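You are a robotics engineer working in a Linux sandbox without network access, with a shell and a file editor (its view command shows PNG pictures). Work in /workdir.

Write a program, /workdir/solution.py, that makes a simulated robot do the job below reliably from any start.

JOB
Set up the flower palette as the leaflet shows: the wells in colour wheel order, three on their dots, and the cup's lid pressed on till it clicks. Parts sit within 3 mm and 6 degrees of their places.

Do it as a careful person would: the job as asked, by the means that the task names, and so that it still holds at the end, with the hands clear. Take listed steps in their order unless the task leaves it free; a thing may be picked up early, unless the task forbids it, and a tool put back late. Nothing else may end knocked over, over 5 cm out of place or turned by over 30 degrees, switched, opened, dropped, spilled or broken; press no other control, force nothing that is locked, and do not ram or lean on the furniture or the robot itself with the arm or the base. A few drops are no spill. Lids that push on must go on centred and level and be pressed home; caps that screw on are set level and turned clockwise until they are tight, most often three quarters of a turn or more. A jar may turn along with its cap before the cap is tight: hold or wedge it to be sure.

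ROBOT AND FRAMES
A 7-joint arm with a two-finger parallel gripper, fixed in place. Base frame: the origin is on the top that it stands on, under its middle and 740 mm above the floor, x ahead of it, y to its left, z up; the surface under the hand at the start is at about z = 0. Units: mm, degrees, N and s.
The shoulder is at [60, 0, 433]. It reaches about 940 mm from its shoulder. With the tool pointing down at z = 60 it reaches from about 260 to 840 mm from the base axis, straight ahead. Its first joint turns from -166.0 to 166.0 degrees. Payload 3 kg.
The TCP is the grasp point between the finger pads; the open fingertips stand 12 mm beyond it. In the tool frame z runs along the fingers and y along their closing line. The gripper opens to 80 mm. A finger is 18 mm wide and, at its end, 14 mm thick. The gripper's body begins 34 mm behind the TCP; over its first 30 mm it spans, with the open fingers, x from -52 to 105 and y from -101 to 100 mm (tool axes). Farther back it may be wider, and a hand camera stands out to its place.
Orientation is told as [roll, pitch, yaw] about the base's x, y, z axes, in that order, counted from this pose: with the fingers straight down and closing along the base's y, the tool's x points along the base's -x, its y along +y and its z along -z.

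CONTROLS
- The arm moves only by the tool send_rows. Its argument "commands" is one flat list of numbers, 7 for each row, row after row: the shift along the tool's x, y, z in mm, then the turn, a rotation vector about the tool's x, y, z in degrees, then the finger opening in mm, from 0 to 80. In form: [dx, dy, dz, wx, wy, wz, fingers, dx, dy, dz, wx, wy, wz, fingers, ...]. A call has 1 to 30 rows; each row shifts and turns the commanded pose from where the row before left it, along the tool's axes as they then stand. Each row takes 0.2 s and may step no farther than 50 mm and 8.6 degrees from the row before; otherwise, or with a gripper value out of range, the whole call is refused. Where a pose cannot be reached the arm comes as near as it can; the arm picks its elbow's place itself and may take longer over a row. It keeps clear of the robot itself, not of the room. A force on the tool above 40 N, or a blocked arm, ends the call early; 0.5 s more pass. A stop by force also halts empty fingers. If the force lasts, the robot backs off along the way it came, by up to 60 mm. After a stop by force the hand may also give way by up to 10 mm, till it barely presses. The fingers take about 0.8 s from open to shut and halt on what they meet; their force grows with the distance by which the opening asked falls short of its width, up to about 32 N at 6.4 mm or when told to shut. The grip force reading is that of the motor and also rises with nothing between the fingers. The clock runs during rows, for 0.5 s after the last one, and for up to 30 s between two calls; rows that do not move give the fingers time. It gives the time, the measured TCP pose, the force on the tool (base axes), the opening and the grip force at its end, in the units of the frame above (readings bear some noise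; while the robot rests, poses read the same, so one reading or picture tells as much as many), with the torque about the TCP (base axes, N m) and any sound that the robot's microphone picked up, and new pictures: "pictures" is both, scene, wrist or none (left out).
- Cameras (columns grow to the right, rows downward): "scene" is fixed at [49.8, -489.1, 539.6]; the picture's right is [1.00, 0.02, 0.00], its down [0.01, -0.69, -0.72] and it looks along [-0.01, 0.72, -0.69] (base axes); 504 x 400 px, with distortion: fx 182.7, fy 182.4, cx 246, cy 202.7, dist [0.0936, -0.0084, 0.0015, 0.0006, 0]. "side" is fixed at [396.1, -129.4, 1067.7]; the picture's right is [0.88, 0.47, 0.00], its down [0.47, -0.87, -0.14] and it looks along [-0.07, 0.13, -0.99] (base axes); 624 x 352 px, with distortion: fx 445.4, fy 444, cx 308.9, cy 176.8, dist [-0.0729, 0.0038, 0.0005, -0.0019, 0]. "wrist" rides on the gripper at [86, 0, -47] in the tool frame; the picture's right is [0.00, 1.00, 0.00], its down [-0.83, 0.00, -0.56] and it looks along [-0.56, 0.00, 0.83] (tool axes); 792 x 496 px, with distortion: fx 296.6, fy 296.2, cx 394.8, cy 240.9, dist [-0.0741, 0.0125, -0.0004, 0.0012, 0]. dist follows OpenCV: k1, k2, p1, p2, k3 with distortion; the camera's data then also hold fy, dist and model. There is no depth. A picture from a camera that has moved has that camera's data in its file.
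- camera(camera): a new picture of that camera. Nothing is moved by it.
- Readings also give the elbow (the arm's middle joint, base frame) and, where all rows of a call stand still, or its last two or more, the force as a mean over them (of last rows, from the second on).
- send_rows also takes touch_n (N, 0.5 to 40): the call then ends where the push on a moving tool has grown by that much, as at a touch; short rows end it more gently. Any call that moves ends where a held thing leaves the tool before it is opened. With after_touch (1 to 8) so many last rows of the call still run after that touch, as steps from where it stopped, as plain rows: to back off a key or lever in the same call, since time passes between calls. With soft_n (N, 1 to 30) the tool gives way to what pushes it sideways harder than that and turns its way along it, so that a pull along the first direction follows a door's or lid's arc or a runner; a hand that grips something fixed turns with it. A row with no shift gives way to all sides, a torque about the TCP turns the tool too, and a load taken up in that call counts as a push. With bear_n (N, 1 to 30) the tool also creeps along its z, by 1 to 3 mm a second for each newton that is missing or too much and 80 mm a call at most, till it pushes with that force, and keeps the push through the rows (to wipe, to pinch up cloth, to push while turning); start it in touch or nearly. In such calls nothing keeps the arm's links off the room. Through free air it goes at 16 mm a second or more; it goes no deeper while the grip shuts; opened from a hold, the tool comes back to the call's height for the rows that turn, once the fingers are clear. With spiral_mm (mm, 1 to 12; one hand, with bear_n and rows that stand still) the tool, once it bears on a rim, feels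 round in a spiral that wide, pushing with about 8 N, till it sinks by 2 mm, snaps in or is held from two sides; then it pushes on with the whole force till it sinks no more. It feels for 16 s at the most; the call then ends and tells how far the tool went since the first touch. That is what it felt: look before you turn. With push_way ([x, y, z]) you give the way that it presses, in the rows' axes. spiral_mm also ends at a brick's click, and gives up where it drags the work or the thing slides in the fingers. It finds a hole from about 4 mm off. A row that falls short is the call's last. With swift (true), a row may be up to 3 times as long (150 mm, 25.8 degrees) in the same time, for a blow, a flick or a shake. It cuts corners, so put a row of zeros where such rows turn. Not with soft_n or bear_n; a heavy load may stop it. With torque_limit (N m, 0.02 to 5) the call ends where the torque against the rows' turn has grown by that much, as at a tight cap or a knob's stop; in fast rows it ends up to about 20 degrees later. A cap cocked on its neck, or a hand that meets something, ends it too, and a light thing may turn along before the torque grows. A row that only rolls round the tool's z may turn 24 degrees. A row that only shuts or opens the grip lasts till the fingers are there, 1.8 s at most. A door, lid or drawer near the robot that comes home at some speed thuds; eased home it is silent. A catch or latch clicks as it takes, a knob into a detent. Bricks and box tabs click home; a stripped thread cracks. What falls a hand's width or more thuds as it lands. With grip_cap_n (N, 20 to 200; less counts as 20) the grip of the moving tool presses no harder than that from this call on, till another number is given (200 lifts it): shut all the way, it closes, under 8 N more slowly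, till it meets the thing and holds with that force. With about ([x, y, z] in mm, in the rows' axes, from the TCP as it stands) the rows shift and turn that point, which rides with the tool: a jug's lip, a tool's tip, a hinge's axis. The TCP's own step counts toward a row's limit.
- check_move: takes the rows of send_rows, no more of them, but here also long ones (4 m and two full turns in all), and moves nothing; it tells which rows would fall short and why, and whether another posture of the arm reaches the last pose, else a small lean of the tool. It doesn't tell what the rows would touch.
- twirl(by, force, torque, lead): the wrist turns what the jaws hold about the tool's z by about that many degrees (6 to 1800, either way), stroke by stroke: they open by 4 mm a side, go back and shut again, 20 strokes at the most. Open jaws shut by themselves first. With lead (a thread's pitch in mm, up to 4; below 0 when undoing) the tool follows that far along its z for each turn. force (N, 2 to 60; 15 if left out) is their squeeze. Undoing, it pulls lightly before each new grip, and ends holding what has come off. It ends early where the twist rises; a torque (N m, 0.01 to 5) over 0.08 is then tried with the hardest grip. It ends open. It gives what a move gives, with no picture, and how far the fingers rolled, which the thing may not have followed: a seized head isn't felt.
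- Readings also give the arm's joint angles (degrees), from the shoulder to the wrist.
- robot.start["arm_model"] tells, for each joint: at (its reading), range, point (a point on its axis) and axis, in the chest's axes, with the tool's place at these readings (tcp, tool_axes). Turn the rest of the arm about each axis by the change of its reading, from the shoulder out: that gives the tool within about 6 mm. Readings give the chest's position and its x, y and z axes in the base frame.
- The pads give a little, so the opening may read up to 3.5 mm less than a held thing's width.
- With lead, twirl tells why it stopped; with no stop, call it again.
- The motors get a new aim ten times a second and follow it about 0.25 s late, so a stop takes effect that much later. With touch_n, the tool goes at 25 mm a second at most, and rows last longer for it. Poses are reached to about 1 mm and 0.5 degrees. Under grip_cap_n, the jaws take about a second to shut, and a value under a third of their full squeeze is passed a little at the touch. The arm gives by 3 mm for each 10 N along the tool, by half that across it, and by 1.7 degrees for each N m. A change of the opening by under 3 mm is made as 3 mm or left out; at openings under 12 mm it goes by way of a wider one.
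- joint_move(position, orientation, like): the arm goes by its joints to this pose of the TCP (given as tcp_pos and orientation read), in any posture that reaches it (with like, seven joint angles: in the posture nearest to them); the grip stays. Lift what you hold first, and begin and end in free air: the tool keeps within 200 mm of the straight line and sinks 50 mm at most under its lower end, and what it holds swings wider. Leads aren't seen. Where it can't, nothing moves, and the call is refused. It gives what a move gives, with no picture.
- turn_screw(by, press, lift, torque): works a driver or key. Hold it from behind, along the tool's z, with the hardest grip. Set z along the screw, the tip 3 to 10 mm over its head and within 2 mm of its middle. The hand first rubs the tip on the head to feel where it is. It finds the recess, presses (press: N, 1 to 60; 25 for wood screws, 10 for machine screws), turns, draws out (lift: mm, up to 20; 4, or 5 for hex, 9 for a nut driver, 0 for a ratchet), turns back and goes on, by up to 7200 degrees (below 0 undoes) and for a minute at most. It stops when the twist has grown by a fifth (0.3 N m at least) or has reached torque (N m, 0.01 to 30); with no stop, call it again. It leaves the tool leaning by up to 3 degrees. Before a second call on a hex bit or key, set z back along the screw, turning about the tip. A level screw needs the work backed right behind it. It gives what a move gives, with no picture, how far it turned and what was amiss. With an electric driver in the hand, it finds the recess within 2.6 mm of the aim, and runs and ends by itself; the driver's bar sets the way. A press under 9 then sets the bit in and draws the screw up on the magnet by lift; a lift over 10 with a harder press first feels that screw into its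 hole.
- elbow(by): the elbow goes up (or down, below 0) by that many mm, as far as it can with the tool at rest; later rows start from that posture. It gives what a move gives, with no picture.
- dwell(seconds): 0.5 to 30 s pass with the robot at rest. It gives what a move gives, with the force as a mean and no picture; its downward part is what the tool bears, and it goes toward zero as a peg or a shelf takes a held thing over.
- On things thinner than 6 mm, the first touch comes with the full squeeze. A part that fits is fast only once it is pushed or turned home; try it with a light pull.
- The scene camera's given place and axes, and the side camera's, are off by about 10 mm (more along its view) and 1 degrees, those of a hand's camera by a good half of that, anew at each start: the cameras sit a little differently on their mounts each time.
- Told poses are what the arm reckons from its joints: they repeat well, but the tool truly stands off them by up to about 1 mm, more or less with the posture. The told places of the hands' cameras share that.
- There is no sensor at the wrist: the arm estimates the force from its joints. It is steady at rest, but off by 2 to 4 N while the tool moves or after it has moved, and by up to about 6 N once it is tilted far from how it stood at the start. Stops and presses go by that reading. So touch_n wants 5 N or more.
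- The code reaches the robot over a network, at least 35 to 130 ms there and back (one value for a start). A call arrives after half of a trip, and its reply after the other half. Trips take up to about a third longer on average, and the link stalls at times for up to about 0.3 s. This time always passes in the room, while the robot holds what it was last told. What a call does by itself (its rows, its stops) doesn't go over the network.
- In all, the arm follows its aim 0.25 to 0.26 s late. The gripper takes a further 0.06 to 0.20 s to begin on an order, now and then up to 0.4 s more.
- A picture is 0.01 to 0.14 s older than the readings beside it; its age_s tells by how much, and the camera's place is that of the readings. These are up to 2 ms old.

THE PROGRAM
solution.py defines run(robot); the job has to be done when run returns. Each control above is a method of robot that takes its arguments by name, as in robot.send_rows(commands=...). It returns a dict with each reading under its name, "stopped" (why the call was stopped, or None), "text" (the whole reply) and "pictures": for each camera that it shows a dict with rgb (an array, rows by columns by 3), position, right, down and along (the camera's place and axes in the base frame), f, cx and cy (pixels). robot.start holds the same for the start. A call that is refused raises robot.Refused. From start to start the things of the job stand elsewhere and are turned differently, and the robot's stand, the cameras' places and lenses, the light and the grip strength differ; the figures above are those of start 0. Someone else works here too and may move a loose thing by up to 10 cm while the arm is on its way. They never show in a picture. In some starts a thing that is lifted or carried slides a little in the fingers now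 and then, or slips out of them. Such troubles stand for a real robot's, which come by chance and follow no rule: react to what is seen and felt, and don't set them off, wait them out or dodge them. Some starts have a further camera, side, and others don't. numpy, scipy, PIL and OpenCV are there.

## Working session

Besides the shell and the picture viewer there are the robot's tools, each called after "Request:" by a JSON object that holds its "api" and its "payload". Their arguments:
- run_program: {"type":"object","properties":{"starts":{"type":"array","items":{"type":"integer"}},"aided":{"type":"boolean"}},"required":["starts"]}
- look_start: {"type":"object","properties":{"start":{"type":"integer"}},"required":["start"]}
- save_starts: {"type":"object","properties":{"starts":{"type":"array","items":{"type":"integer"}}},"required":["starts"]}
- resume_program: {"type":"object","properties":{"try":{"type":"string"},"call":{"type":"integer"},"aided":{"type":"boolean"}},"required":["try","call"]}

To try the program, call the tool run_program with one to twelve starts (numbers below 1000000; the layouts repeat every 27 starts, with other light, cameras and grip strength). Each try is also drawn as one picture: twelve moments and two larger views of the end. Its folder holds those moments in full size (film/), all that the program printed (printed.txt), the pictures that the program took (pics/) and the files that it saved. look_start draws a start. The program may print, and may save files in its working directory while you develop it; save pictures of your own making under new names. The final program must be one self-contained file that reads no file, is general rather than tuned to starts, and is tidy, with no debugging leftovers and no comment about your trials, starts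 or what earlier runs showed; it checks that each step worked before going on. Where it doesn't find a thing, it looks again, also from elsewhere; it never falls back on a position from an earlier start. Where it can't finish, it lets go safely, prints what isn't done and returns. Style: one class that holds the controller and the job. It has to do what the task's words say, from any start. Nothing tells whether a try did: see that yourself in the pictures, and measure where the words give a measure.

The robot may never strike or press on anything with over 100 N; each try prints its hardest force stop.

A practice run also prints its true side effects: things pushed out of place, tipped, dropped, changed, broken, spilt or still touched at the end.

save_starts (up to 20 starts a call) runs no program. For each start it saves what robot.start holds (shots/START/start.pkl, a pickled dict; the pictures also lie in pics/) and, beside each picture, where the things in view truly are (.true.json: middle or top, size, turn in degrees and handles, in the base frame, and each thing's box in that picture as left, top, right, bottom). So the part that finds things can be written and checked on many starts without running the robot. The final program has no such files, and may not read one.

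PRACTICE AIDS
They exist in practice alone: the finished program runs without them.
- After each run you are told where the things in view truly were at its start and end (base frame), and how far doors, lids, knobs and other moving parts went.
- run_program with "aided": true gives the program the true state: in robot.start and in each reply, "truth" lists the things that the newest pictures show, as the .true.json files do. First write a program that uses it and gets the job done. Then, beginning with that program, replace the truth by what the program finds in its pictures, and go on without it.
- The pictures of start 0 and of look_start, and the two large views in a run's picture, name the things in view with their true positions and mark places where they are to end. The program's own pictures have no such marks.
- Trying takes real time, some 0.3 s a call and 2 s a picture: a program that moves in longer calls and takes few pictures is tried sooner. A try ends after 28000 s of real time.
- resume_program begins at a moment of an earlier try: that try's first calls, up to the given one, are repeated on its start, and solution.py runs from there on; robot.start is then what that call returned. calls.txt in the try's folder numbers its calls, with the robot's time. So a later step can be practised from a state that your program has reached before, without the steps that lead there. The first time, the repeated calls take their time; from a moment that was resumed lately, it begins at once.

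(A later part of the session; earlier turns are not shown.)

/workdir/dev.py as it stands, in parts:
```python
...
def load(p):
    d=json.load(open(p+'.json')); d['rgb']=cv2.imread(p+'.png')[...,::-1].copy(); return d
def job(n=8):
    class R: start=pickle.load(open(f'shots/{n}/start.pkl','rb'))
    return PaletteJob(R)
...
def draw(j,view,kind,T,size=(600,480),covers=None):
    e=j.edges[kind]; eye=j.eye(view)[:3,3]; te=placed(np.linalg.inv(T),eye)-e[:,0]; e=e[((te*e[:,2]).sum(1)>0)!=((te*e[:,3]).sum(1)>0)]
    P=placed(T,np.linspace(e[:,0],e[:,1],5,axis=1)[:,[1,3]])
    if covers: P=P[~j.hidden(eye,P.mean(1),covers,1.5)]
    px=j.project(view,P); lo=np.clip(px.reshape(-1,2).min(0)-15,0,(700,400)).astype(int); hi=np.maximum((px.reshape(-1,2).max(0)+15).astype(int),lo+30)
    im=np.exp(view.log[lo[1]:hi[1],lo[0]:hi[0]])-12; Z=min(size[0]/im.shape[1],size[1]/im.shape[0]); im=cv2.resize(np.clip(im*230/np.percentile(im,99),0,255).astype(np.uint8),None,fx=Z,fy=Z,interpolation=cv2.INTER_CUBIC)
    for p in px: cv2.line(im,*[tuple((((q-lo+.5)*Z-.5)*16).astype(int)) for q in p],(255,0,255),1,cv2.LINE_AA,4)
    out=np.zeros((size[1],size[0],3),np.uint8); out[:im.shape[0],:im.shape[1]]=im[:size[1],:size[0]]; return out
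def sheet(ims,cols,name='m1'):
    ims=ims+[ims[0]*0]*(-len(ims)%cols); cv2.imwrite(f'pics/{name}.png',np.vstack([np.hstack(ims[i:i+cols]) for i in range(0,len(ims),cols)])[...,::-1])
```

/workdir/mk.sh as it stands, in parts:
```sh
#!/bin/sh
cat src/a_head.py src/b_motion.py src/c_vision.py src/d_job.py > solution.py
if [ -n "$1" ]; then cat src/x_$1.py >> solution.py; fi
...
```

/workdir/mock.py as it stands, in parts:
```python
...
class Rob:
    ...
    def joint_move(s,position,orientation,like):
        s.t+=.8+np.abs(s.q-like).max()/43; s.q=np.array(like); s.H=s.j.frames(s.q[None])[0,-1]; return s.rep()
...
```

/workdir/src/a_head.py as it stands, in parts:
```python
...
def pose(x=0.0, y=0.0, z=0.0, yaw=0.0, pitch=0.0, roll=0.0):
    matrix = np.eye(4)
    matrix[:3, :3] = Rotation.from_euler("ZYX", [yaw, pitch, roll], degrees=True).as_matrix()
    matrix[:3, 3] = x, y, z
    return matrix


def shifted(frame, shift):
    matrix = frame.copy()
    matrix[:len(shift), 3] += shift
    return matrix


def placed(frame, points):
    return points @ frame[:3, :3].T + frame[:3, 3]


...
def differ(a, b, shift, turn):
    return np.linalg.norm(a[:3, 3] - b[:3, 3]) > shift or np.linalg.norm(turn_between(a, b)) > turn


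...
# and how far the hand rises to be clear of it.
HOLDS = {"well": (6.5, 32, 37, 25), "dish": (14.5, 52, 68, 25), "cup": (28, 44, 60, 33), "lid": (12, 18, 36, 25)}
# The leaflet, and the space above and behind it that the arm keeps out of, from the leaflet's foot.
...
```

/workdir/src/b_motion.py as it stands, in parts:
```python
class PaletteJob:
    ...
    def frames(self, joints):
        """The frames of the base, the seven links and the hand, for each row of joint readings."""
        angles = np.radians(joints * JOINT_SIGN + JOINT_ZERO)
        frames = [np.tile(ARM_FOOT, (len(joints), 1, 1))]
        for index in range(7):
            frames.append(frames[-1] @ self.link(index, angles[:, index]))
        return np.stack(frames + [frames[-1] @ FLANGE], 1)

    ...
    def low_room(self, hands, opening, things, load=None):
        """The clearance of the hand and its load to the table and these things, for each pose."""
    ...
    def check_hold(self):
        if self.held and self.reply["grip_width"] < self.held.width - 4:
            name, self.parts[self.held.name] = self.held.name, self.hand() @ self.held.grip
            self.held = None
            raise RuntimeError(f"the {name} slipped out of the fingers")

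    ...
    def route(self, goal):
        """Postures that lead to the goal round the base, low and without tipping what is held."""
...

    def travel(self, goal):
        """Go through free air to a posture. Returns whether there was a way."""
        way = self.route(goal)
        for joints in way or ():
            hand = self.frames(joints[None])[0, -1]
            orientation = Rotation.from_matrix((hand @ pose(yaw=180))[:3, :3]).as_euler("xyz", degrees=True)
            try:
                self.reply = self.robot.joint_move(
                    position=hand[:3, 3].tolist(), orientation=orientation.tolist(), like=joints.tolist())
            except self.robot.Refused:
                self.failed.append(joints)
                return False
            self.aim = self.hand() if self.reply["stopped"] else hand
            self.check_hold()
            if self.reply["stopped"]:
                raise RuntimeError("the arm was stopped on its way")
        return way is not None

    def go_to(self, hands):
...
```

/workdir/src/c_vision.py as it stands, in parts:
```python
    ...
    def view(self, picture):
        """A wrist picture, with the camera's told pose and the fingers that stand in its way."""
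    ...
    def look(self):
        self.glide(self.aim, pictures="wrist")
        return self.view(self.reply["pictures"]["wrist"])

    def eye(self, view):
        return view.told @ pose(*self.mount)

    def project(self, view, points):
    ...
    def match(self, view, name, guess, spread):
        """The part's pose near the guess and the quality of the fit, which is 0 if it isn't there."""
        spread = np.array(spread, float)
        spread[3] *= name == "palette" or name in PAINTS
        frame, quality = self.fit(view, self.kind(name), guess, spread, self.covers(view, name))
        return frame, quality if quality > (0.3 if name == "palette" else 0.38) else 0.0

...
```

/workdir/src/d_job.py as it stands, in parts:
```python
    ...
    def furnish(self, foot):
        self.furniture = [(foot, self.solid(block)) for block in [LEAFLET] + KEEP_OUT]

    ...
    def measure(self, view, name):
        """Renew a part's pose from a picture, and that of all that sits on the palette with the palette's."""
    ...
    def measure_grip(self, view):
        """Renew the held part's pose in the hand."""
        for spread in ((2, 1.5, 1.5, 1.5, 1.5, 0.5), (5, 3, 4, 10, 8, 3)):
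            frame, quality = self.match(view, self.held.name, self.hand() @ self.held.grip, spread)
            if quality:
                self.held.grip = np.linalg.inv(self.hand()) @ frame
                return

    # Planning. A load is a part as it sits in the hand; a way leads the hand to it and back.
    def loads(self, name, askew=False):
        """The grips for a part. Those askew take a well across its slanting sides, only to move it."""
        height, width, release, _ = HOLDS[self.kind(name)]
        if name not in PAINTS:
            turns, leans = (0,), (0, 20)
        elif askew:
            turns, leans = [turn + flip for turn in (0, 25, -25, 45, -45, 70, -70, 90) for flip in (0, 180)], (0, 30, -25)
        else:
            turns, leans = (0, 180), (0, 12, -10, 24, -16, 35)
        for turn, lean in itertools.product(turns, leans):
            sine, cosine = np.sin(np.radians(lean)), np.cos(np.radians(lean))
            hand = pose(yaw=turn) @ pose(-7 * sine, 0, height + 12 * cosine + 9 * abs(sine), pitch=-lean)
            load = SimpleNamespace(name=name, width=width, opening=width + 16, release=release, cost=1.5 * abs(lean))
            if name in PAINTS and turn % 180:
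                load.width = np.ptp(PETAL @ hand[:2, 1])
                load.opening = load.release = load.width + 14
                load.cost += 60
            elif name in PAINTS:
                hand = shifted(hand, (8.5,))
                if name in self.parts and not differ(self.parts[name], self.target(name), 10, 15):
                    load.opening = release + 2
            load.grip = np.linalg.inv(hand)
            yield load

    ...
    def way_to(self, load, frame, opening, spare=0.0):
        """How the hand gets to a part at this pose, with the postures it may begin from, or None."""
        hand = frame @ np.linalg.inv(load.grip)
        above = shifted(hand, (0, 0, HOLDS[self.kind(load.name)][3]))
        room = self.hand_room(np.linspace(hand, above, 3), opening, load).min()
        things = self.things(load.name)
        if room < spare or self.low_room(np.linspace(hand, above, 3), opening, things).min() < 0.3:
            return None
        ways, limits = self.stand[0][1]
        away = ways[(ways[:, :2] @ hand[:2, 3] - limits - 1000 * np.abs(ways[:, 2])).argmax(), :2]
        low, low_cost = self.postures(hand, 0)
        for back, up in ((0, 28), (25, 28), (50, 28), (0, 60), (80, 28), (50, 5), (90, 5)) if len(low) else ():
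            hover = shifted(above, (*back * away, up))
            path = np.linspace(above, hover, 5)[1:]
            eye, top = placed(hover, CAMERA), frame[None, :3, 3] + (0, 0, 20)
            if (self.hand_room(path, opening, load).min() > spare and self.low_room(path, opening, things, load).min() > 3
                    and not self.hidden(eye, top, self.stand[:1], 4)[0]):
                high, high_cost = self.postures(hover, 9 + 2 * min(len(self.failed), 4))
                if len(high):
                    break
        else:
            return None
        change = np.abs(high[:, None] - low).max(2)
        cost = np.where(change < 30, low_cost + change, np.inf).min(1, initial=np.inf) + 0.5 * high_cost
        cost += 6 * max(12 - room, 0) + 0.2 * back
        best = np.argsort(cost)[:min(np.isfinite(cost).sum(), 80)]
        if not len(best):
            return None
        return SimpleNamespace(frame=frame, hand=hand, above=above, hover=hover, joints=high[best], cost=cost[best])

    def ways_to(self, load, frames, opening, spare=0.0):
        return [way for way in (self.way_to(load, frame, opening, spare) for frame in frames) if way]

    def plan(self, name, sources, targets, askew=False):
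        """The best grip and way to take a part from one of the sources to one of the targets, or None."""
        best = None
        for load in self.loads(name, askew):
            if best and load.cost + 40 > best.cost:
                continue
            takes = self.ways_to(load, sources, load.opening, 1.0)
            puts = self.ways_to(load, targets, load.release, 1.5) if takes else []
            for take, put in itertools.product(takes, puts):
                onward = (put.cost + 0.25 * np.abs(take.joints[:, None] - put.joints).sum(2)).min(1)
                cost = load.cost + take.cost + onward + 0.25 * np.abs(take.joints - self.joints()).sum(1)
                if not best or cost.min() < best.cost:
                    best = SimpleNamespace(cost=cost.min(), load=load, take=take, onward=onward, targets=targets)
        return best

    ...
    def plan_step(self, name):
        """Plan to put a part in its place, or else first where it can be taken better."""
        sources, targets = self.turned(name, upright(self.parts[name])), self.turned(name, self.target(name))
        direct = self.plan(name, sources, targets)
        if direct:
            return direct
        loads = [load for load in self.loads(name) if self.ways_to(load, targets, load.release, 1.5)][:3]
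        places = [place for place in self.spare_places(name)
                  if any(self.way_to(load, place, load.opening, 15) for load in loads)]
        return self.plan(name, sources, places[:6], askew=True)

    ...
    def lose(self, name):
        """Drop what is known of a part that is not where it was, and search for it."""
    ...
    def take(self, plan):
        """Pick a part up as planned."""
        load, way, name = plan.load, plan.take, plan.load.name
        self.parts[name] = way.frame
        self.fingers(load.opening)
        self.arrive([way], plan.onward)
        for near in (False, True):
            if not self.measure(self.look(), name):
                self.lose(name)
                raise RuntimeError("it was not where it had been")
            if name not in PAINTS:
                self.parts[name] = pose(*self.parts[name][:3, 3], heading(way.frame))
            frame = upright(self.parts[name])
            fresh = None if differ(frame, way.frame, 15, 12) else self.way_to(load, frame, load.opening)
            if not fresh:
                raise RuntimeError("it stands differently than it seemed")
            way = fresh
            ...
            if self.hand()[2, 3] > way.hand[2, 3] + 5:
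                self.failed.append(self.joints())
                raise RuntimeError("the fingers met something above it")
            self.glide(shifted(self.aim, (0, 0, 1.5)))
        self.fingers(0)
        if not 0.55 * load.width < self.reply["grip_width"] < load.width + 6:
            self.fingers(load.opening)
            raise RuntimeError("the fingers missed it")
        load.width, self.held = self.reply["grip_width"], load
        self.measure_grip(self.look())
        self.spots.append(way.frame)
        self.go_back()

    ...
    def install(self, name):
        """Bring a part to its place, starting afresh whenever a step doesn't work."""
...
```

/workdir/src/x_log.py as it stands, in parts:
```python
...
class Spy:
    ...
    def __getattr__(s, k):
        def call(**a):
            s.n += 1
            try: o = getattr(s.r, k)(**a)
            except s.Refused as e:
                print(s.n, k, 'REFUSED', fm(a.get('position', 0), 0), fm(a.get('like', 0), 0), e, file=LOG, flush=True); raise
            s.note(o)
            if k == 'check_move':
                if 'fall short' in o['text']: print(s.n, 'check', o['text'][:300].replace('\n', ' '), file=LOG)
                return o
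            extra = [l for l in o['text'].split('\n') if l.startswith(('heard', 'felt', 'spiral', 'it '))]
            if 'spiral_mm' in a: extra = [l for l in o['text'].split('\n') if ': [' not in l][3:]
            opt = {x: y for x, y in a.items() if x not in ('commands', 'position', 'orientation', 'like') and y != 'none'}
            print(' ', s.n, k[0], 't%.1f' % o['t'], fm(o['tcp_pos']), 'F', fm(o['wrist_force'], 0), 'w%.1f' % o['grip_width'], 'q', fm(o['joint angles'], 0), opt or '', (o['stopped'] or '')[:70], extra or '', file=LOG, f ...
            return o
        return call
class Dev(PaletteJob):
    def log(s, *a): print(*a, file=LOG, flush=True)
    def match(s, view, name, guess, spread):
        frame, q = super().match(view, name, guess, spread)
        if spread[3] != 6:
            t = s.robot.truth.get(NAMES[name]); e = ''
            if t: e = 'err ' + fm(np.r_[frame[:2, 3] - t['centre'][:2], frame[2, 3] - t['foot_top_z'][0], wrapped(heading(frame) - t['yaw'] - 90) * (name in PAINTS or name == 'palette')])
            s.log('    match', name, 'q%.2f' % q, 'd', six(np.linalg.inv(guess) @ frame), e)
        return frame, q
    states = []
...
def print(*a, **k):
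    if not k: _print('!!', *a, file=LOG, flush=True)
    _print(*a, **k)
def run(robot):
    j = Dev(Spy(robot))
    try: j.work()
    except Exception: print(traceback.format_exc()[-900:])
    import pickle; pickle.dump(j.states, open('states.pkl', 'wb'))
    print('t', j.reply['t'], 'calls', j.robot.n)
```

```bash
cd /workdir
python3 - <<'E'
import re
def sub(f,a,b,n=1):
    s=open(f).read(); assert s.count(a)>=1,(f,a); open(f,'w').write(s.replace(a,b,n))
B='src/b_motion.py'; C='src/c_vision.py'; D='src/d_job.py'; A='src/a_head.py'
sub(B,'''    def travel(self, goal):
        """Go through free air to a posture. Returns whether there was a way."""
        way = self.route(goal)
        for joints in way or ():
            hand = self.frames(joints[None])[0, -1]
            orientation = Rotation.from_matrix((hand @ pose(yaw=180))[:3, :3]).as_euler("xyz", degrees=True)
            try:
                self.reply = self.robot.joint_move(
                    position=hand[:3, 3].tolist(), orientation=orientation.tolist(), like=joints.tolist())
            except self.robot.Refused:
                self.failed.append(joints)
                return False
            self.aim = self.hand() if self.reply["stopped"] else hand
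            self.check_hold()
            if self.reply["stopped"]:
                raise RuntimeError("the arm was stopped on its way")
        return way is not None
''','''    def swing(self, joints, halvings=3):
        """Make a straight joint move, in halves if it is refused. Returns whether the arm got there."""
        hand = self.frames(joints[None])[0, -1]
        orientation = Rotation.from_matrix((hand @ pose(yaw=180))[:3, :3]).as_euler("xyz", degrees=True)
        try:
            self.reply = self.robot.joint_move(
                position=hand[:3, 3].tolist(), orientation=orientation.tolist(), like=joints.tolist())
        except self.robot.Refused:
            if halvings and np.abs(joints - self.joints()).max() > 15:
                return self.swing((self.joints() + joints) / 2, halvings - 1) and self.swing(joints, halvings - 1)
            self.failed.append(joints)
            return False
        self.aim = self.hand() if self.reply["stopped"] else hand
        self.check_hold()
        if self.reply["stopped"]:
            raise RuntimeError("the arm was stopped on its way")
        return True

    def travel(self, goal):
        """Go through free air to a posture. Returns whether there was a way."""
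        way = self.route(goal)
        return way is not None and all(self.swing(joints) for joints in way)
''')
sub(A,'"well": (6.5, 32, 37, 25)','"well": (7.5, 32, 37, 25)')
sub(D,'''        if room < spare or self.low_room(np.linspace(hand, above, 3), opening, things).min() < 0.3:''','''        if room < spare or self.low_room(np.linspace(hand, above, 3), opening, things).min() < min(spare - 2, 0.3):''')
sub(D,'''self.ways_to(load, sources, load.opening, 1.0)''','''self.ways_to(load, sources, load.opening, 2.3)''')
sub(D,'''self.ways_to(load, targets, load.release, 1.5) if takes''','''self.ways_to(load, targets, load.release, 2.3) if takes''')
sub(D,'''if self.ways_to(load, targets, load.release, 1.5)]''','''if self.ways_to(load, targets, load.release, 2.3)]''')
sub(D,'''            if not self.measure(self.look(), name):
                self.lose(name)''','''            if not self.measure(self.look(), name) and not near:
                self.lose(name)''')
sub(D,'''            turns, leans = (0,), (0, 20)''','''            turns, leans = (0,), (0,) if name == "lid" else (0, 20)''')
E
grep -n "spare" src/d_job.py
```

```text
122:    def way_to(self, load, frame, opening, spare=0.0):
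128:        if room < spare or self.low_room(np.linspace(hand, above, 3), opening, things).min() < min(spare - 2, 0.3):
137:            if (self.hand_room(path, opening, load).min() > spare and self.low_room(path, opening, things, load).min() > 3
152:    def ways_to(self, load, frames, opening, spare=0.0):
153:        return [way for way in (self.way_to(load, frame, opening, spare) for frame in frames) if way]
170:    def spare_places(self, name):
183:        places = [place for place in self.spare_places(name)
324:            self.put(self.spare_places(self.held.name))
350:    def in_reach(self, palette, name, spare):
354:        found = any(self.way_to(load, self.target(name), load.release, spare) for load in self.loads(name))
362:        for spare, options in ((3.5, [np.zeros(2)]), (12, shifts), (7, shifts), (3, shifts)):
369:                worst = next((name for name in names if not self.in_reach(moved, name, spare)), None)
```

```bash
cd /workdir; cat > ed.py <<'E'
def sub(f,a,b,n=1):
    s=open(f).read(); assert s.count(a)>=1,(f,a); open(f,'w').write(s.replace(a,b,n))
B='src/b_motion.py'; C='src/c_vision.py'; D='src/d_job.py'; A='src/a_head.py'; X='src/x_log.py'
E
python3 - <<'E'
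from ed import *
sub(D,'min(spare - 2, 0.3)','min(spare, 0.3)')
sub(D,'load.opening, 2.3)','load.opening, 1.0)')
sub(D,'load.release, 2.3) if takes','load.release, 1.5) if takes')
sub(D,'load.release, 2.3)]','load.release, 1.5)]')
sub(D,'def way_to(self, load, frame, opening, spare=0.0):','def way_to(self, load, frame, opening, spare=-2.0):')
sub(D,'def ways_to(self, load, frames, opening, spare=0.0):','def ways_to(self, load, frames, opening, spare=-2.0):')
sub(D,'''        """Renew the held part's pose in the hand."""
        for spread in ((2, 1.5, 1.5, 1.5, 1.5, 0.5), (5, 3, 4, 10, 8, 3)):
            frame, quality = self.match(view, self.held.name, self.hand() @ self.held.grip, spread)
            if quality:
                self.held.grip = np.linalg.inv(self.hand()) @ frame
                return
''','''        """Renew the held part's pose in the hand if it has slid there."""
        known = self.hand() @ self.held.grip
        for spread in ((2, 1.5, 1.5, 1.5, 1.5, 0.5), (5, 3, 4, 10, 8, 3)):
            frame, quality = self.match(view, self.held.name, known, spread)
            if quality:
                if differ(frame, known, 2.8, 3):
                    self.held.grip = np.linalg.inv(self.hand()) @ frame
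                return
''')
sub(D,'''        load.width, self.held = self.reply["grip_width"], load
''','''        load.grip = shifted(load.grip, placed(np.linalg.inv(self.hand()), way.hand[:3, 3]) * (1, 0, 1))
        load.width, self.held = self.reply["grip_width"], load
''')
sub(X,"class Dev(PaletteJob):\n","ONLY = None\nclass Dev(PaletteJob):\n    def install(s, name):\n        if not ONLY or name in ONLY: super().install(name)\n")
sub(X,"""            if 'spiral_mm' in a: extra""","""            if 'bear_n' in a: extra""")
sub(X,"""            if t: e = 'err '""","""            if t: e = 'tilt %d ' % t['tilt'] + 'err '""")
sub(X,"""    print('t', j.reply['t'], 'calls', j.robot.n)""","""    print('t', j.reply['t'], 'calls', j.robot.n)""")
E
cat > mk.sh <<'E'
#!/bin/sh
cat src/a_head.py src/b_motion.py src/c_vision.py src/d_job.py > solution.py
if [ -n "$1" ]; then cat src/x_$1.py >> solution.py; fi
if [ -n "$2" ]; then echo "$2" >> solution.py; fi
python3 -c "import solution" && wc -l solution.py
E
./mk.sh log "ONLY=['dish','cup','lid']"
```

```text
1199 solution.py
```

Request:
{"api": "run_program", "payload": {"starts": [0,3,19], "aided": true}}

```text
start 0: the program ran to its end; ended at 312 s after 192 calls; force stops 0; side effects: none; picture: runs/014_start0/film.png
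truly, at the start (base frame, mm): palette base middle [354.0, -47.0, 10.0], turned -136.0 degrees; yellow well middle [581.0, 145.0, 14.0], turned -149.0 degrees; amber well middle [63.0, -219.0, 14.0], turned -133.0 degrees; orange well middle [470.0, 158.0, 14.0], turned -177.0 degrees; red well middle [586.0, 32.0, 14.0], turned -138.0 degrees; rose well middle [635.0, 196.0, 14.0], turned -126.0 degrees; plum well middle [694.0, 133.0, 14.0], turned -139.0 degrees; violet well middle [13.0, -273.0, 14.0], turned -123.0 degrees; ultramarine well middle [576.0, 258.0, 14.0], turned -140.0 degrees; sky blue well middle [527.0, 94.0, 14.0], turned -128.0 degrees; teal well middle [113.0, -164.0, 14.0], turned -137.0 degrees; green well middle [429.0, 286.0, 10.0], turned 73.0 degrees; lime well middle [640.0, 82.0, 14.0], turned -142.0 degrees; round mixing dish middle [194.0, -269.0, 17.0], turned 47.0 degrees; dipper cup middle [85.0, -329.0, 27.0], turned 47.0 degrees; dipper lid middle [146.0, -385.0, 17.0], turned 47.0 degrees
truly, at the end (base frame, mm): palette base middle [354.0, -47.0, 10.0], turned -136.0 degrees; yellow well middle [581.0, 145.0, 14.0], turned -149.0 degrees; amber well middle [63.0, -219.0, 14.0], turned -133.0 degrees; orange well middle [470.0, 158.0, 14.0], turned -177.0 degrees; red well middle [586.0, 32.0, 14.0], turned -138.0 degrees; rose well middle [635.0, 196.0, 14.0], turned -126.0 degrees; plum well middle [694.0, 133.0, 14.0], turned -139.0 degrees; violet well middle [13.0, -273.0, 14.0], turned -123.0 degrees; ultramarine well middle [576.0, 258.0, 14.0], turned -140.0 degrees; sky blue well middle [527.0, 94.0, 14.0], turned -128.0 degrees; teal well middle [113.0, -164.0, 14.0], turned -137.0 degrees; green well middle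 [429.0, 286.0, 10.0], turned 73.0 degrees; lime well middle [640.0, 82.0, 14.0], turned -142.0 degrees; round mixing dish middle [355.0, -47.0, 27.0], turned 91.0 degrees; dipper cup middle [355.0, -46.0, 41.0], turned 123.0 degrees; dipper lid middle [358.0, -46.0, 75.0], turned -52.0 degrees
lid: it was not where it had been
not done: ['yellow', 'amber', 'orange', 'red', 'rose', 'plum', 'violet', 'ultramarine', 'sky blue', 'teal', 'green', 'lime', 'lid']
t 312.5 calls 192

start 3: the program ran to its end; ended at 121 s after 86 calls; force stops 0; side effects: none; picture: runs/014_start3/film.png
truly, at the start (base frame, mm): palette base middle [354.0, -42.0, 10.0], turned -135.0 degrees; yellow well middle [569.0, 145.0, 14.0], turned -147.0 degrees; amber well middle [95.0, -208.0, 14.0], turned -138.0 degrees; orange well middle [443.0, 290.0, 10.0], turned 172.0 degrees; red well middle [578.0, 32.0, 14.0], turned -136.0 degrees; rose well middle [622.0, 197.0, 14.0], turned -124.0 degrees; plum well middle [682.0, 136.0, 14.0], turned -137.0 degrees; violet well middle [40.0, -258.0, 14.0], turned -128.0 degrees; ultramarine well middle [561.0, 258.0, 14.0], turned -138.0 degrees; sky blue well middle [517.0, 93.0, 14.0], turned -126.0 degrees; teal well middle [150.0, -158.0, 14.0], turned -142.0 degrees; green well middle [444.0, 164.0, 14.0], turned 43.0 degrees; lime well middle [630.0, 84.0, 14.0], turned -140.0 degrees; round mixing dish middle [222.0, -270.0, 17.0], turned 42.0 degrees; dipper cup middle [108.0, -320.0, 27.0], turned 42.0 degrees; dipper lid middle [164.0, -381.0, 17.0], turned 42.0 degrees
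truly, at the end (base frame, mm): palette base middle [354.0, -42.0, 10.0], turned -135.0 degrees; yellow well middle [569.0, 145.0, 14.0], turned -147.0 degrees; amber well middle [95.0, -208.0, 14.0], turned -138.0 degrees; orange well middle [443.0, 290.0, 10.0], turned 172.0 degrees; red well middle [578.0, 32.0, 14.0], turned -136.0 degrees; rose well middle [622.0, 197.0, 14.0], turned -124.0 degrees; plum well middle [682.0, 136.0, 14.0], turned -137.0 degrees; violet well middle [40.0, -258.0, 14.0], turned -128.0 degrees; ultramarine well middle [561.0, 258.0, 14.0], turned -138.0 degrees; sky blue well middle [517.0, 93.0, 14.0], turned -126.0 degrees; teal well middle [150.0, -158.0, 14.0], turned -142.0 degrees; green well middle [444.0, 164.0, 14.0], turned 43.0 degrees; lime well middle [630.0, 84.0, 14.0], turned -140.0 degrees; round mixing dish middle [354.0, -42.0, 27.0], turned 87.0 degrees; dipper cup middle [353.0, -41.0, 41.0], turned 117.0 degrees; dipper lid middle [353.0, -41.0, 70.0], turned 87.0 degrees
not done: ['yellow', 'amber', 'orange', 'red', 'rose', 'plum', 'violet', 'ultramarine', 'sky blue', 'teal', 'green', 'lime']
t 120.6 calls 86

start 19: the program ran to its end; ended at 171 s after 121 calls; force stops 1, the hardest at 40 N; side effects: none; picture: runs/014_start19/film.png
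truly, at the start (base frame, mm): palette base middle [220.0, -194.0, 10.0], turned -133.0 degrees; yellow well middle [428.0, 3.0, 14.0], turned -147.0 degrees; amber well middle [-84.0, -325.0, 14.0], turned -131.0 degrees; orange well middle [277.0, 147.0, 10.0], turned -81.0 degrees; red well middle [436.0, -110.0, 14.0], turned -136.0 degrees; rose well middle [480.0, 56.0, 14.0], turned -124.0 degrees; plum well middle [541.0, -5.0, 14.0], turned -137.0 degrees; violet well middle [-132.0, -381.0, 14.0], turned -121.0 degrees; ultramarine well middle [419.0, 117.0, 14.0], turned -138.0 degrees; sky blue well middle [375.0, -49.0, 14.0], turned -126.0 degrees; teal well middle [-35.0, -269.0, 14.0], turned -135.0 degrees; green well middle [315.0, 12.0, 14.0], turned -127.0 degrees; lime well middle [489.0, -57.0, 14.0], turned -140.0 degrees; round mixing dish middle [50.0, -371.0, 17.0], turned 49.0 degrees; dipper cup middle [-58.0, -434.0, 27.0], turned 49.0 degrees; dipper lid middle [5.0, -488.0, 17.0], turned 49.0 degrees
truly, at the end (base frame, mm): palette base middle [240.0, -214.0, 10.0], turned -134.0 degrees; yellow well middle [428.0, 3.0, 14.0], turned -147.0 degrees; amber well middle [-84.0, -325.0, 14.0], turned -131.0 degrees; orange well middle [277.0, 147.0, 10.0], turned -81.0 degrees; red well middle [436.0, -110.0, 14.0], turned -136.0 degrees; rose well middle [480.0, 56.0, 14.0], turned -124.0 degrees; plum well middle [541.0, -5.0, 14.0], turned -137.0 degrees; violet well middle [-132.0, -381.0, 14.0], turned -121.0 degrees; ultramarine well middle [419.0, 117.0, 14.0], turned -138.0 degrees; sky blue well middle [375.0, -49.0, 14.0], turned -126.0 degrees; teal well middle [-36.0, -269.0, 14.0], turned -135.0 degrees; green well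 middle [315.0, 12.0, 14.0], turned -127.0 degrees; lime well middle [489.0, -57.0, 14.0], turned -140.0 degrees; round mixing dish middle [240.0, -215.0, 27.0], turned 92.0 degrees; dipper cup middle [240.0, -216.0, 41.0], turned 95.0 degrees; dipper lid middle [240.0, -216.0, 73.0], turned 155.0 degrees
dish: the dish slipped out of the fingers
dish: it stands differently than it seemed
not done: ['yellow', 'amber', 'orange', 'red', 'rose', 'plum', 'violet', 'ultramarine', 'sky blue', 'teal', 'green', 'lime']
t 171.4 calls 121
```

```bash
cd /workdir; for s in 0 3 19; do echo == $s; awk '/PLAN lid/{c++} c==1' runs/014_start$s/log.txt | cut -c1-170 | grep -v pictures; done
```

```text
== 0
PLAN lid [0.0 0.0 24.0 0.0 0.0 0.0] cost 175  0.3s
  63 s t87.8 [356.8 -49.2 121.8] F [-1 1 -1] w34.6 q [-8 15 -2 158 6 27 1]   
  64 j t90.6 [145.2 -388.1 77.6] F [-2 1 -0] w34.6 q [-77 29 1 151 5 0 8]   
    match lid q0.69 d [2.9 -0.9 2.3 -0.0 0.5 0.2] tilt 0 err [0.4 -0.2 -0.8 -0.0]
  67 s t92.6 [146.0 -385.0 51.7] F [-0 1 1] w34.6 q [-77 34 1 149 5 -3 8]   
    match lid q0.69 d [-0.3 0.2 0.5 -0.0 0.7 0.1] tilt 0 err [0.2 -0.5 -0.3 -0.0]
  69 s t94.2 [145.9 -384.8 52.8] F [-0 1 0] w34.6 q [-77 34 1 149 5 -3 8]   
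  70 s t96.6 [146.2 -385.7 27.4] F [-0 1 -0] w34.6 q [-78 39 1 146 5 -6 8] {'touch_n': 7} stopped in row 7: the force on the tool changed by as much as was aske 
  71 s t97.4 [146.3 -385.3 28.7] F [0 1 -1] w34.6 q [-78 39 1 147 5 -6 8]   
  72 s t98.5 [146.3 -385.3 28.7] F [0 1 -1] w15.1 q [-78 39 1 147 5 -6 8]   
    match lid q0.55 d [-3.0 0.5 -0.5 0.0 4.5 0.7] tilt 0 err [-0.1 -3.4 -0.8 -0.0]
    grip [1.2 -0.2 25.7 0.1 -4.5 -0.7]
  74 s t100.9 [146.0 -385.2 80.7] F [-1 0 -1] w15.1 q [-77 28 0 151 5 0 8]   
  75 j t102.9 [311.6 -237.0 108.8] F [-1 1 1] w15.1 q [-40 20 0 160 18 3 10]   
  76 j t104.7 [354.0 -46.8 137.0] F [0 1 0] w15.1 q [-4 10 2 168 32 6 11]   
    match lid q0.61 d [-1.3 -0.1 -1.0 0.0 1.5 0.3] tilt 5 err [2.8 -3.1 0.3 -0.0]
    grip [1.2 -0.2 25.7 0.1 -4.5 -0.7]
    match cup q0.70 d [-0.1 0.1 -0.6 0.0 0.1 0.3] tilt 0 err [-0.1 -0.3 0.8 -0.0]
  79 s t106.8 [354.6 -47.0 108.6] F [-0 0 0] w15.8 q [-13 18 11 165 39 0 4]   
    match lid q0.65 d [1.8 -0.4 0.7 -0.0 -1.2 -0.1] tilt 5 err [0.0 -0.3 2.4 -0.0]
    grip [1.2 -0.2 25.7 0.1 -4.5 -0.7]
    match cup q0.69 d [0.3 -0.4 -0.1 0.0 0.0 0.0] tilt 0 err [-0.2 0.2 0.6 -0.0]
    goal [354.1 -46.8 83.3]
  81 s t108.3 [354.4 -47.0 108.5] F [-1 0 0] w16.6 q [-13 18 11 165 39 0 4]   
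  82 s t109.7 [354.1 -46.8 94.2] F [-0 1 0] w16.6 q [-16 22 14 164 40 -3 3] {'touch_n': 7}  
  83 s t111.5 [354.6 -46.3 88.4] F [0 -0 1] w16.6 q [-18 24 16 163 40 -4 3] {'touch_n': 6} stopped in row 6: the force on the tool changed by as much as was aske 
INSERT lid [0.0 -0.7 5.1 -0.0 0.0 0.0]
  84 s t114.4 [354.7 -47.3 86.1] F [-0 -1 -1] w16.6 q [-19 24 17 163 40 -5 2] {'touch_n': 29} stopped in row 12: the force on the tool changed by as much as was ask 
  85 s t115.8 [354.6 -47.4 86.1] F [-0 -0 -0] w35.6 q [-20 25 17 163 40 -5 2]   
  86 s t117.4 [354.5 -46.6 136.4] F [1 -0 1] w35.6 q [-6 10 3 168 34 6 10]   
    match palette q0.58 d [-0.1 -0.2 -0.0 -0.0 -0.4 0.0] tilt 0 err [0.6 -0.8 -0.4 0.1]
    match lid q0.48 d [2.7 -0.6 2.9 -0.0 1.5 -0.2] tilt 12 err [-0.1 0.2 8.4 -0.0]
HOME lid False [1.2 -1.6 5.7 -30.0 1.5 -0.2]
  88 j t119.9 [383.4 -57.9 169.2] F [-0 1 0] w35.6 q [-17 4 6 162 3 23 6]   
    match palette q0.59 d [0.1 -0.2 -0.2 0.1 -0.2 0.3] tilt 0 err [0.5 -1.0 -0.7 0.2]
    match lid q0.56 d [2.2 0.4 -2.9 0.0 -0.6 -1.4] tilt 12 err [-1.9 1.5 5.4 -0.0]
HOME lid False [3.4 -2.8 3.0 -30.1 -0.6 -1.4]
== 3
PLAN lid [0.0 0.0 24.0 0.0 0.0 0.0] cost 174  0.3s
  63 s t90.4 [356.8 -42.9 121.3] F [0 2 -0] w34.6 q [-6 15 -2 158 6 27 1]   
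  64 j t93.1 [162.3 -384.6 77.9] F [0 1 0] w34.6 q [-73 29 0 150 8 0 9]   
    match lid q0.72 d [2.8 -0.6 1.9 -0.0 0.3 0.0] tilt 0 err [-0.6 -0.6 -1.0 -0.0]
  67 s t95.2 [163.1 -381.7 52.2] F [-0 1 0] w34.6 q [-74 34 1 149 8 -3 9]   
    match lid q0.71 d [-0.2 0.0 0.2 -0.0 0.6 0.0] tilt 0 err [-0.6 -0.9 -0.8 -0.0]
  69 s t96.8 [163.2 -381.7 52.4] F [-0 1 0] w34.6 q [-74 34 1 149 8 -3 9]   
  70 s t98.8 [163.5 -381.7 27.2] F [-0 0 2] w34.6 q [-74 40 1 146 8 -6 8] {'touch_n': 7}  
  71 s t100.0 [163.4 -381.7 27.3] F [-0 0 2] w15.5 q [-74 40 1 146 8 -6 8]   
    match lid q0.67 d [-3.6 0.5 -0.4 0.0 4.9 -0.1] tilt 0 err [-0.1 -4.3 -1.2 -0.0]
    grip [1.6 -0.6 24.8 -0.0 -4.9 0.1]
  73 s t102.7 [163.2 -381.4 80.2] F [0 1 -0] w15.5 q [-73 29 0 151 8 0 9]   
  74 j t104.6 [319.8 -228.6 108.0] F [2 1 -0] w15.5 q [-38 20 1 160 21 3 9]   
  75 j t106.5 [354.2 -40.6 135.5] F [1 0 0] w15.5 q [-2 10 0 168 30 7 13]   
    match lid q0.69 d [-0.3 -0.5 -0.2 0.0 0.7 -0.0] tilt 5 err [2.4 -2.0 1.4 -0.0]
    grip [1.6 -0.6 24.8 -0.0 -4.9 0.1]
    match cup q0.76 d [-0.1 -0.1 0.1 -0.0 0.0 0.2] tilt 0 err [-0.2 0.9 0.8 -0.0]
  78 s t108.6 [354.2 -40.5 107.5] F [-1 3 0] w15.8 q [-10 18 9 165 36 1 8]   
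    match lid q0.61 d [2.7 -0.7 1.6 -0.0 -1.6 0.1] tilt 5 err [0.4 -0.6 2.5 -0.0]
    grip [-0.4 0.2 23.2 -0.0 -3.3 -0.0]
    match cup q0.70 d [0.1 0.0 -0.4 0.0 -0.0 0.0] tilt 0 err [-0.2 0.9 0.4 -0.0]
    goal [355.0 -42.5 80.6]
  80 s t110.2 [354.9 -42.2 107.5] F [1 2 -0] w16.9 q [-10 18 10 166 37 -1 7]   
  81 s t111.6 [354.6 -42.2 91.4] F [3 2 1] w16.9 q [-16 23 15 164 37 -6 6] {'touch_n': 7}  
  82 s t113.6 [354.7 -42.1 82.4] F [1 2 2] w16.9 q [-17 26 16 164 36 -8 6] {'touch_n': 6} stopped in row 7: the force on the tool changed by as much as was aske 
INSERT lid [0.5 -0.1 1.8 -0.0 0.0 0.0]
  83 s t116.5 [355.4 -43.0 81.1] F [1 2 7] w16.9 q [-17 26 16 163 36 -8 6] {'touch_n': 29} stopped in row 11: the force on the tool changed by as much as was ask ['heard:
  84 s t118.1 [355.2 -43.0 81.2] F [2 2 1] w35.6 q [-17 26 16 163 36 -8 6]   
  85 s t119.8 [354.7 -42.3 133.0] F [-1 1 -0] w35.6 q [-1 11 0 168 33 4 12]   
    match palette q0.60 d [-0.6 -0.1 0.5 -0.0 -0.3 -0.0] tilt 0 err [-0.5 0.2 -0.4 0.0]
    match lid q0.58 d [3.0 -0.1 -0.5 0.0 0.9 -0.2] tilt 0 err [0.3 0.6 0.3 -0.0]
HOME lid True [1.3 -0.9 -0.6 -29.8 0.9 -0.2]
!! not done: ['yellow', 'amber', 'orange', 'red', 'rose', 'plum', 'violet', 'ultramarine', 'sky blue', 'teal', 'green', 'lime']
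!! t 120.6 calls 86
== 19
PLAN lid [0.0 0.0 24.0 0.0 0.0 0.0] cost 217  0.3s
  96 s t139.2 [242.6 -217.9 120.9] F [0 0 -1] w34.3 q [-47 14 -3 161 -4 25 -2]   
  97 j t141.4 [4.5 -491.1 78.8] F [0 2 0] w34.3 q [-96 35 -0 134 -0 12 -6]   
    match lid q0.72 d [1.1 -1.3 1.9 -0.0 0.6 0.1] tilt 0 err [0.8 -1.9 -0.9 -0.0]
  100 s t143.6 [5.5 -490.1 52.6] F [0 0 1] w34.3 q [-96 39 -0 132 0 9 -6]   
    match lid q0.73 d [0.0 0.2 0.4 -0.0 0.5 0.0] tilt 0 err [0.6 -1.8 -0.5 -0.0]
  102 s t145.2 [5.5 -489.9 52.7] F [0 0 0] w34.3 q [-96 39 0 132 0 9 -6]   
  103 s t147.2 [5.6 -490.2 27.9] F [-0 1 -0] w34.3 q [-96 43 0 130 0 7 -6] {'touch_n': 7}  
  104 s t148.4 [5.6 -490.2 27.8] F [-1 2 0] w15.4 q [-96 43 0 130 0 7 -6]   
    match lid q0.65 d [-3.3 -0.2 -0.8 0.0 4.5 -0.2] tilt 0 err [1.8 -5.2 -1.3 -0.0]
    grip [1.0 0.1 25.3 -0.0 -4.5 0.2]
  106 s t151.1 [5.6 -489.6 80.1] F [-1 1 -0] w15.4 q [-96 34 -0 134 1 12 -7]   
  107 j t153.1 [171.0 -369.4 108.5] F [-2 1 -1] w15.3 q [-91 23 11 152 -38 9 -7]   
  108 j t154.7 [238.8 -215.5 136.9] F [-0 0 -1] w15.3 q [-90 12 25 166 -70 10 -12]   
    match lid q0.63 d [-0.2 0.3 -0.6 0.0 1.8 0.1] tilt 4 err [3.2 2.3 -0.1 -0.0]
    grip [1.0 0.1 25.3 -0.0 -4.5 0.2]
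    match cup q0.74 d [0.1 0.9 -0.1 -0.0 -0.0 0.0] tilt 0 err [-1.4 -0.0 0.9 -0.0]
  111 s t156.8 [237.3 -216.2 108.2] F [-0 0 -0] w15.3 q [-86 20 19 161 -89 11 4]   
    match lid q0.74 d [2.8 0.4 1.4 -0.0 -1.4 0.2] tilt 4 err [1.0 0.6 2.2 -0.0]
    grip [-1.2 -0.2 23.9 -0.0 -3.1 0.1]
    match cup q0.79 d [-0.2 0.1 1.0 -0.0 0.1 -0.0] tilt 0 err [-1.3 -0.3 1.9 -0.0]
    goal [239.7 -215.6 82.8]
  113 s t158.5 [239.8 -215.6 108.4] F [0 1 -1] w16.8 q [-86 21 19 160 -90 10 5]   
  114 s t159.9 [240.2 -215.6 94.4] F [0 2 1] w16.8 q [-86 24 18 158 -97 11 11] {'touch_n': 7}  
  115 s t161.8 [239.8 -216.2 86.9] F [-1 0 2] w16.8 q [-85 26 18 156 -100 11 14] {'touch_n': 6} stopped in row 7: the force on the tool changed by as much as was aske 
INSERT lid [0.1 0.6 4.1 0.0 0.0 0.0]
  116 s t164.3 [240.1 -216.3 86.6] F [-0 0 3] w16.8 q [-85 26 17 156 -99 11 14] {'touch_n': 29} stopped in row 9: the force on the tool changed by as much as was aske 
  117 s t165.9 [240.0 -216.0 86.6] F [-1 1 -1] w35.8 q [-85 26 17 156 -99 11 14]   
  118 s t167.5 [239.9 -215.6 135.4] F [0 0 -1] w35.8 q [-88 12 22 166 -71 8 -12]   
    match palette q0.59 d [-0.1 -0.4 -0.3 0.0 -0.2 0.2] tilt 0 err [0.0 -0.9 -1.1 0.5]
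    match lid q0.46 d [-0.5 -0.7 -0.5 0.0 0.6 -0.4] tilt 9 err [-0.9 -0.2 6.2 -0.0]
HOME lid False [-0.3 -1.0 3.6 59.9 0.6 -0.4]
  120 j t170.6 [290.6 -235.3 157.8] F [-1 -0 0] w35.8 q [-47 12 4 150 -16 44 -8]   
    match palette q0.59 d [-0.1 0.4 0.1 0.0 -0.2 0.2] tilt 0 err [0.3 -0.5 -1.1 0.5]
    match lid q0.77 d [0.1 -0.0 -3.4 0.0 -1.2 0.1] tilt 9 err [-0.9 -0.2 2.8 -0.0]
HOME lid True [-0.3 -0.5 0.2 59.9 -1.2 0.1]
!! not done: ['yellow', 'amber', 'orange', 'red', 'rose', 'plum', 'violet', 'ultramarine', 'sky blue', 'teal', 'green', 'lime']
!! t 171.4 calls 121
```

```bash
cd /workdir; cat > t23.py <<'E'
exec(open('dev.py').read())
import os
def states(run):
    S=pickle.load(open(f'runs/{run}/states.pkl','rb'))
    P=sorted(glob.glob(f'runs/{run}/pics/*_wrist.png'))[1:]
    return S,[p[:-4] for p in P]
def restore(run,S,P,i):
    j=job(int(run.split('start')[1])%27); s=S[i]
    j.reply=dict(j.reply,**s['reply']); j.mount=s['mount']; j.white=s['white']; j.parts=s['parts']; j.home=s['home']
    j.held=SimpleNamespace(**s['held']) if s['held'] else None
    if s['foot'] is not None and len(s['foot']): j.furnish(s['foot'])
    return j,j.view(load(P[i]))
def crop(j,v,p,r=45,size=400):
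    c=j.project(v,np.array(p,float)[None])[0]; d=np.linalg.norm(j.eye(v)[:3,3]-p); R=int(r*296/d)
    im=np.exp(v.log)-12; M=np.array([[size/2/R,0,size/2-c[0]*size/2/R],[0,size/2/R,size/2-c[1]*size/2/R]])
    im=cv2.warpAffine(im,M,(size,size),flags=cv2.INTER_CUBIC); return np.clip((im/np.percentile(im,99))**.6*255,0,255).astype(np.uint8)
if __name__=='__main__':
    run='014_start3'; S,P=states(run); print(len(S),len(P)); ims=[]
    for i in range(len(S)-6,len(S)):
        j,v=restore(run,S,P,i); t=S[i]['truth']['dipper lid']; print(S[i]['n'],t); ims.append(crop(j,v,t['centre']))
    sheet(ims,3)
E
python3 t23.py 2>&1 | grep -v Warn
```

```text
26 26
66 {'name': 'dipper lid', 'centre': [164.0, -381.0, 17.0], 'size': [47.0, 46.0, 25.0], 'yaw': 42.0, 'tilt': 0, 'foot_top_z': [4.0, 29.0]}
68 {'name': 'dipper lid', 'centre': [164.0, -381.0, 17.0], 'size': [47.0, 46.0, 25.0], 'yaw': 42.0, 'tilt': 0, 'foot_top_z': [4.0, 29.0]}
72 {'name': 'dipper lid', 'centre': [163.0, -381.0, 17.0], 'size': [47.0, 46.0, 25.0], 'yaw': 43.0, 'tilt': 0, 'foot_top_z': [4.0, 29.0]}
77 {'name': 'dipper lid', 'centre': [353.0, -40.0, 125.0], 'size': [47.0, 46.0, 25.0], 'yaw': 88.0, 'tilt': 5, 'foot_top_z': [109.0, 140.0]}
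79 {'name': 'dipper lid', 'centre': [353.0, -39.0, 97.0], 'size': [47.0, 46.0, 25.0], 'yaw': 88.0, 'tilt': 5, 'foot_top_z': [82.0, 112.0]}
86 {'name': 'dipper lid', 'centre': [353.0, -41.0, 70.0], 'size': [47.0, 46.0, 25.0], 'yaw': 87.0, 'tilt': 0, 'foot_top_z': [57.0, 82.0]}
```

View /workdir/pics/m1.png

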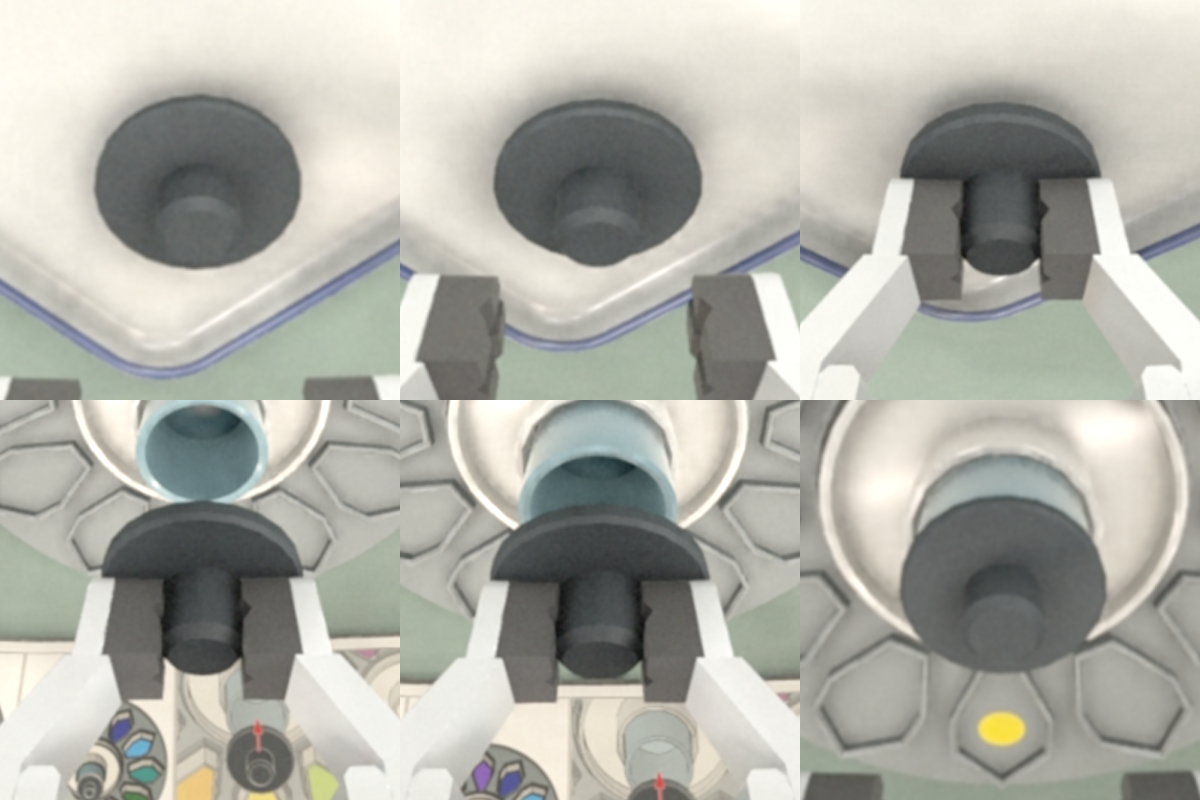

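```bash
cd /workdir; python3 - <<'E' 2>&1 | grep -v Warn
exec(open('t23.py').read().split("if __name__")[0])
for run in ['014_start3','014_start0']:
  S,P=states(run)
  for s in S:
    if s['n']>=66 and s['n']<90: print(s['n'],s['reply']['tcp_pos'],s['reply']['orientation'],s['reply']['grip_width'],s['truth']['dipper lid']['centre'],s['truth']['dipper lid']['tilt'])
run='014_start3'; S,P=states(run); ims=[]
for i in (len(S)-4,len(S)-3,len(S)-2):
    j,v=restore(run,S,P,i); ims.append(crop(j,v,placed(j.hand(),np.array([0,0,-8.])),32,420))
for i in (len(S)-4,len(S)-3,len(S)-2):
    j,v=restore(run,S,P,i); ims.append(draw(j,v,'lid',j.hand()@pose(z=-23.3),(420,420)))
sheet(ims,3)
E
```

```text
66 [162.3, -384.2, 77.7] [0.0, 0.0, -90.0] 34.6 [164.0, -381.0, 17.0] 0
68 [163.2, -381.7, 52.4] [0.0, 0.0, -90.0] 34.6 [164.0, -381.0, 17.0] 0
72 [163.4, -381.6, 27.3] [0.0, 0.0, -90.0] 15.5 [163.0, -381.0, 17.0] 0
77 [354.1, -40.6, 135.4] [-0.2, 5.0, -44.8] 15.5 [353.0, -40.0, 125.0] 5
79 [354.1, -40.5, 107.7] [-0.2, 5.0, -44.8] 16.6 [353.0, -39.0, 97.0] 5
86 [355.0, -42.4, 132.9] [-0.2, 3.2, -44.7] 35.6 [353.0, -41.0, 70.0] 0
66 [145.5, -388.0, 77.8] [0.2, 0.2, -89.9] 34.6 [146.0, -385.0, 17.0] 0
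68 [146.0, -385.0, 51.9] [0.2, 0.2, -89.9] 34.6 [146.0, -385.0, 17.0] 0
73 [146.3, -385.3, 28.7] [0.2, 0.2, -89.9] 15.1 [146.0, -385.0, 17.0] 0
78 [354.2, -47.3, 137.0] [0.6, 4.7, -45.8] 15.1 [353.0, -46.0, 125.0] 5
80 [354.4, -47.0, 108.4] [0.6, 4.7, -45.8] 16.6 [354.0, -46.0, 96.0] 5
87 [354.5, -47.0, 135.8] [0.9, 4.6, -45.8] 35.6 [354.0, -46.0, 74.0] 12
89 [383.5, -57.9, 169.0] [0.2, 9.9, -19.8] 35.6 [354.0, -46.0, 74.0] 12
```

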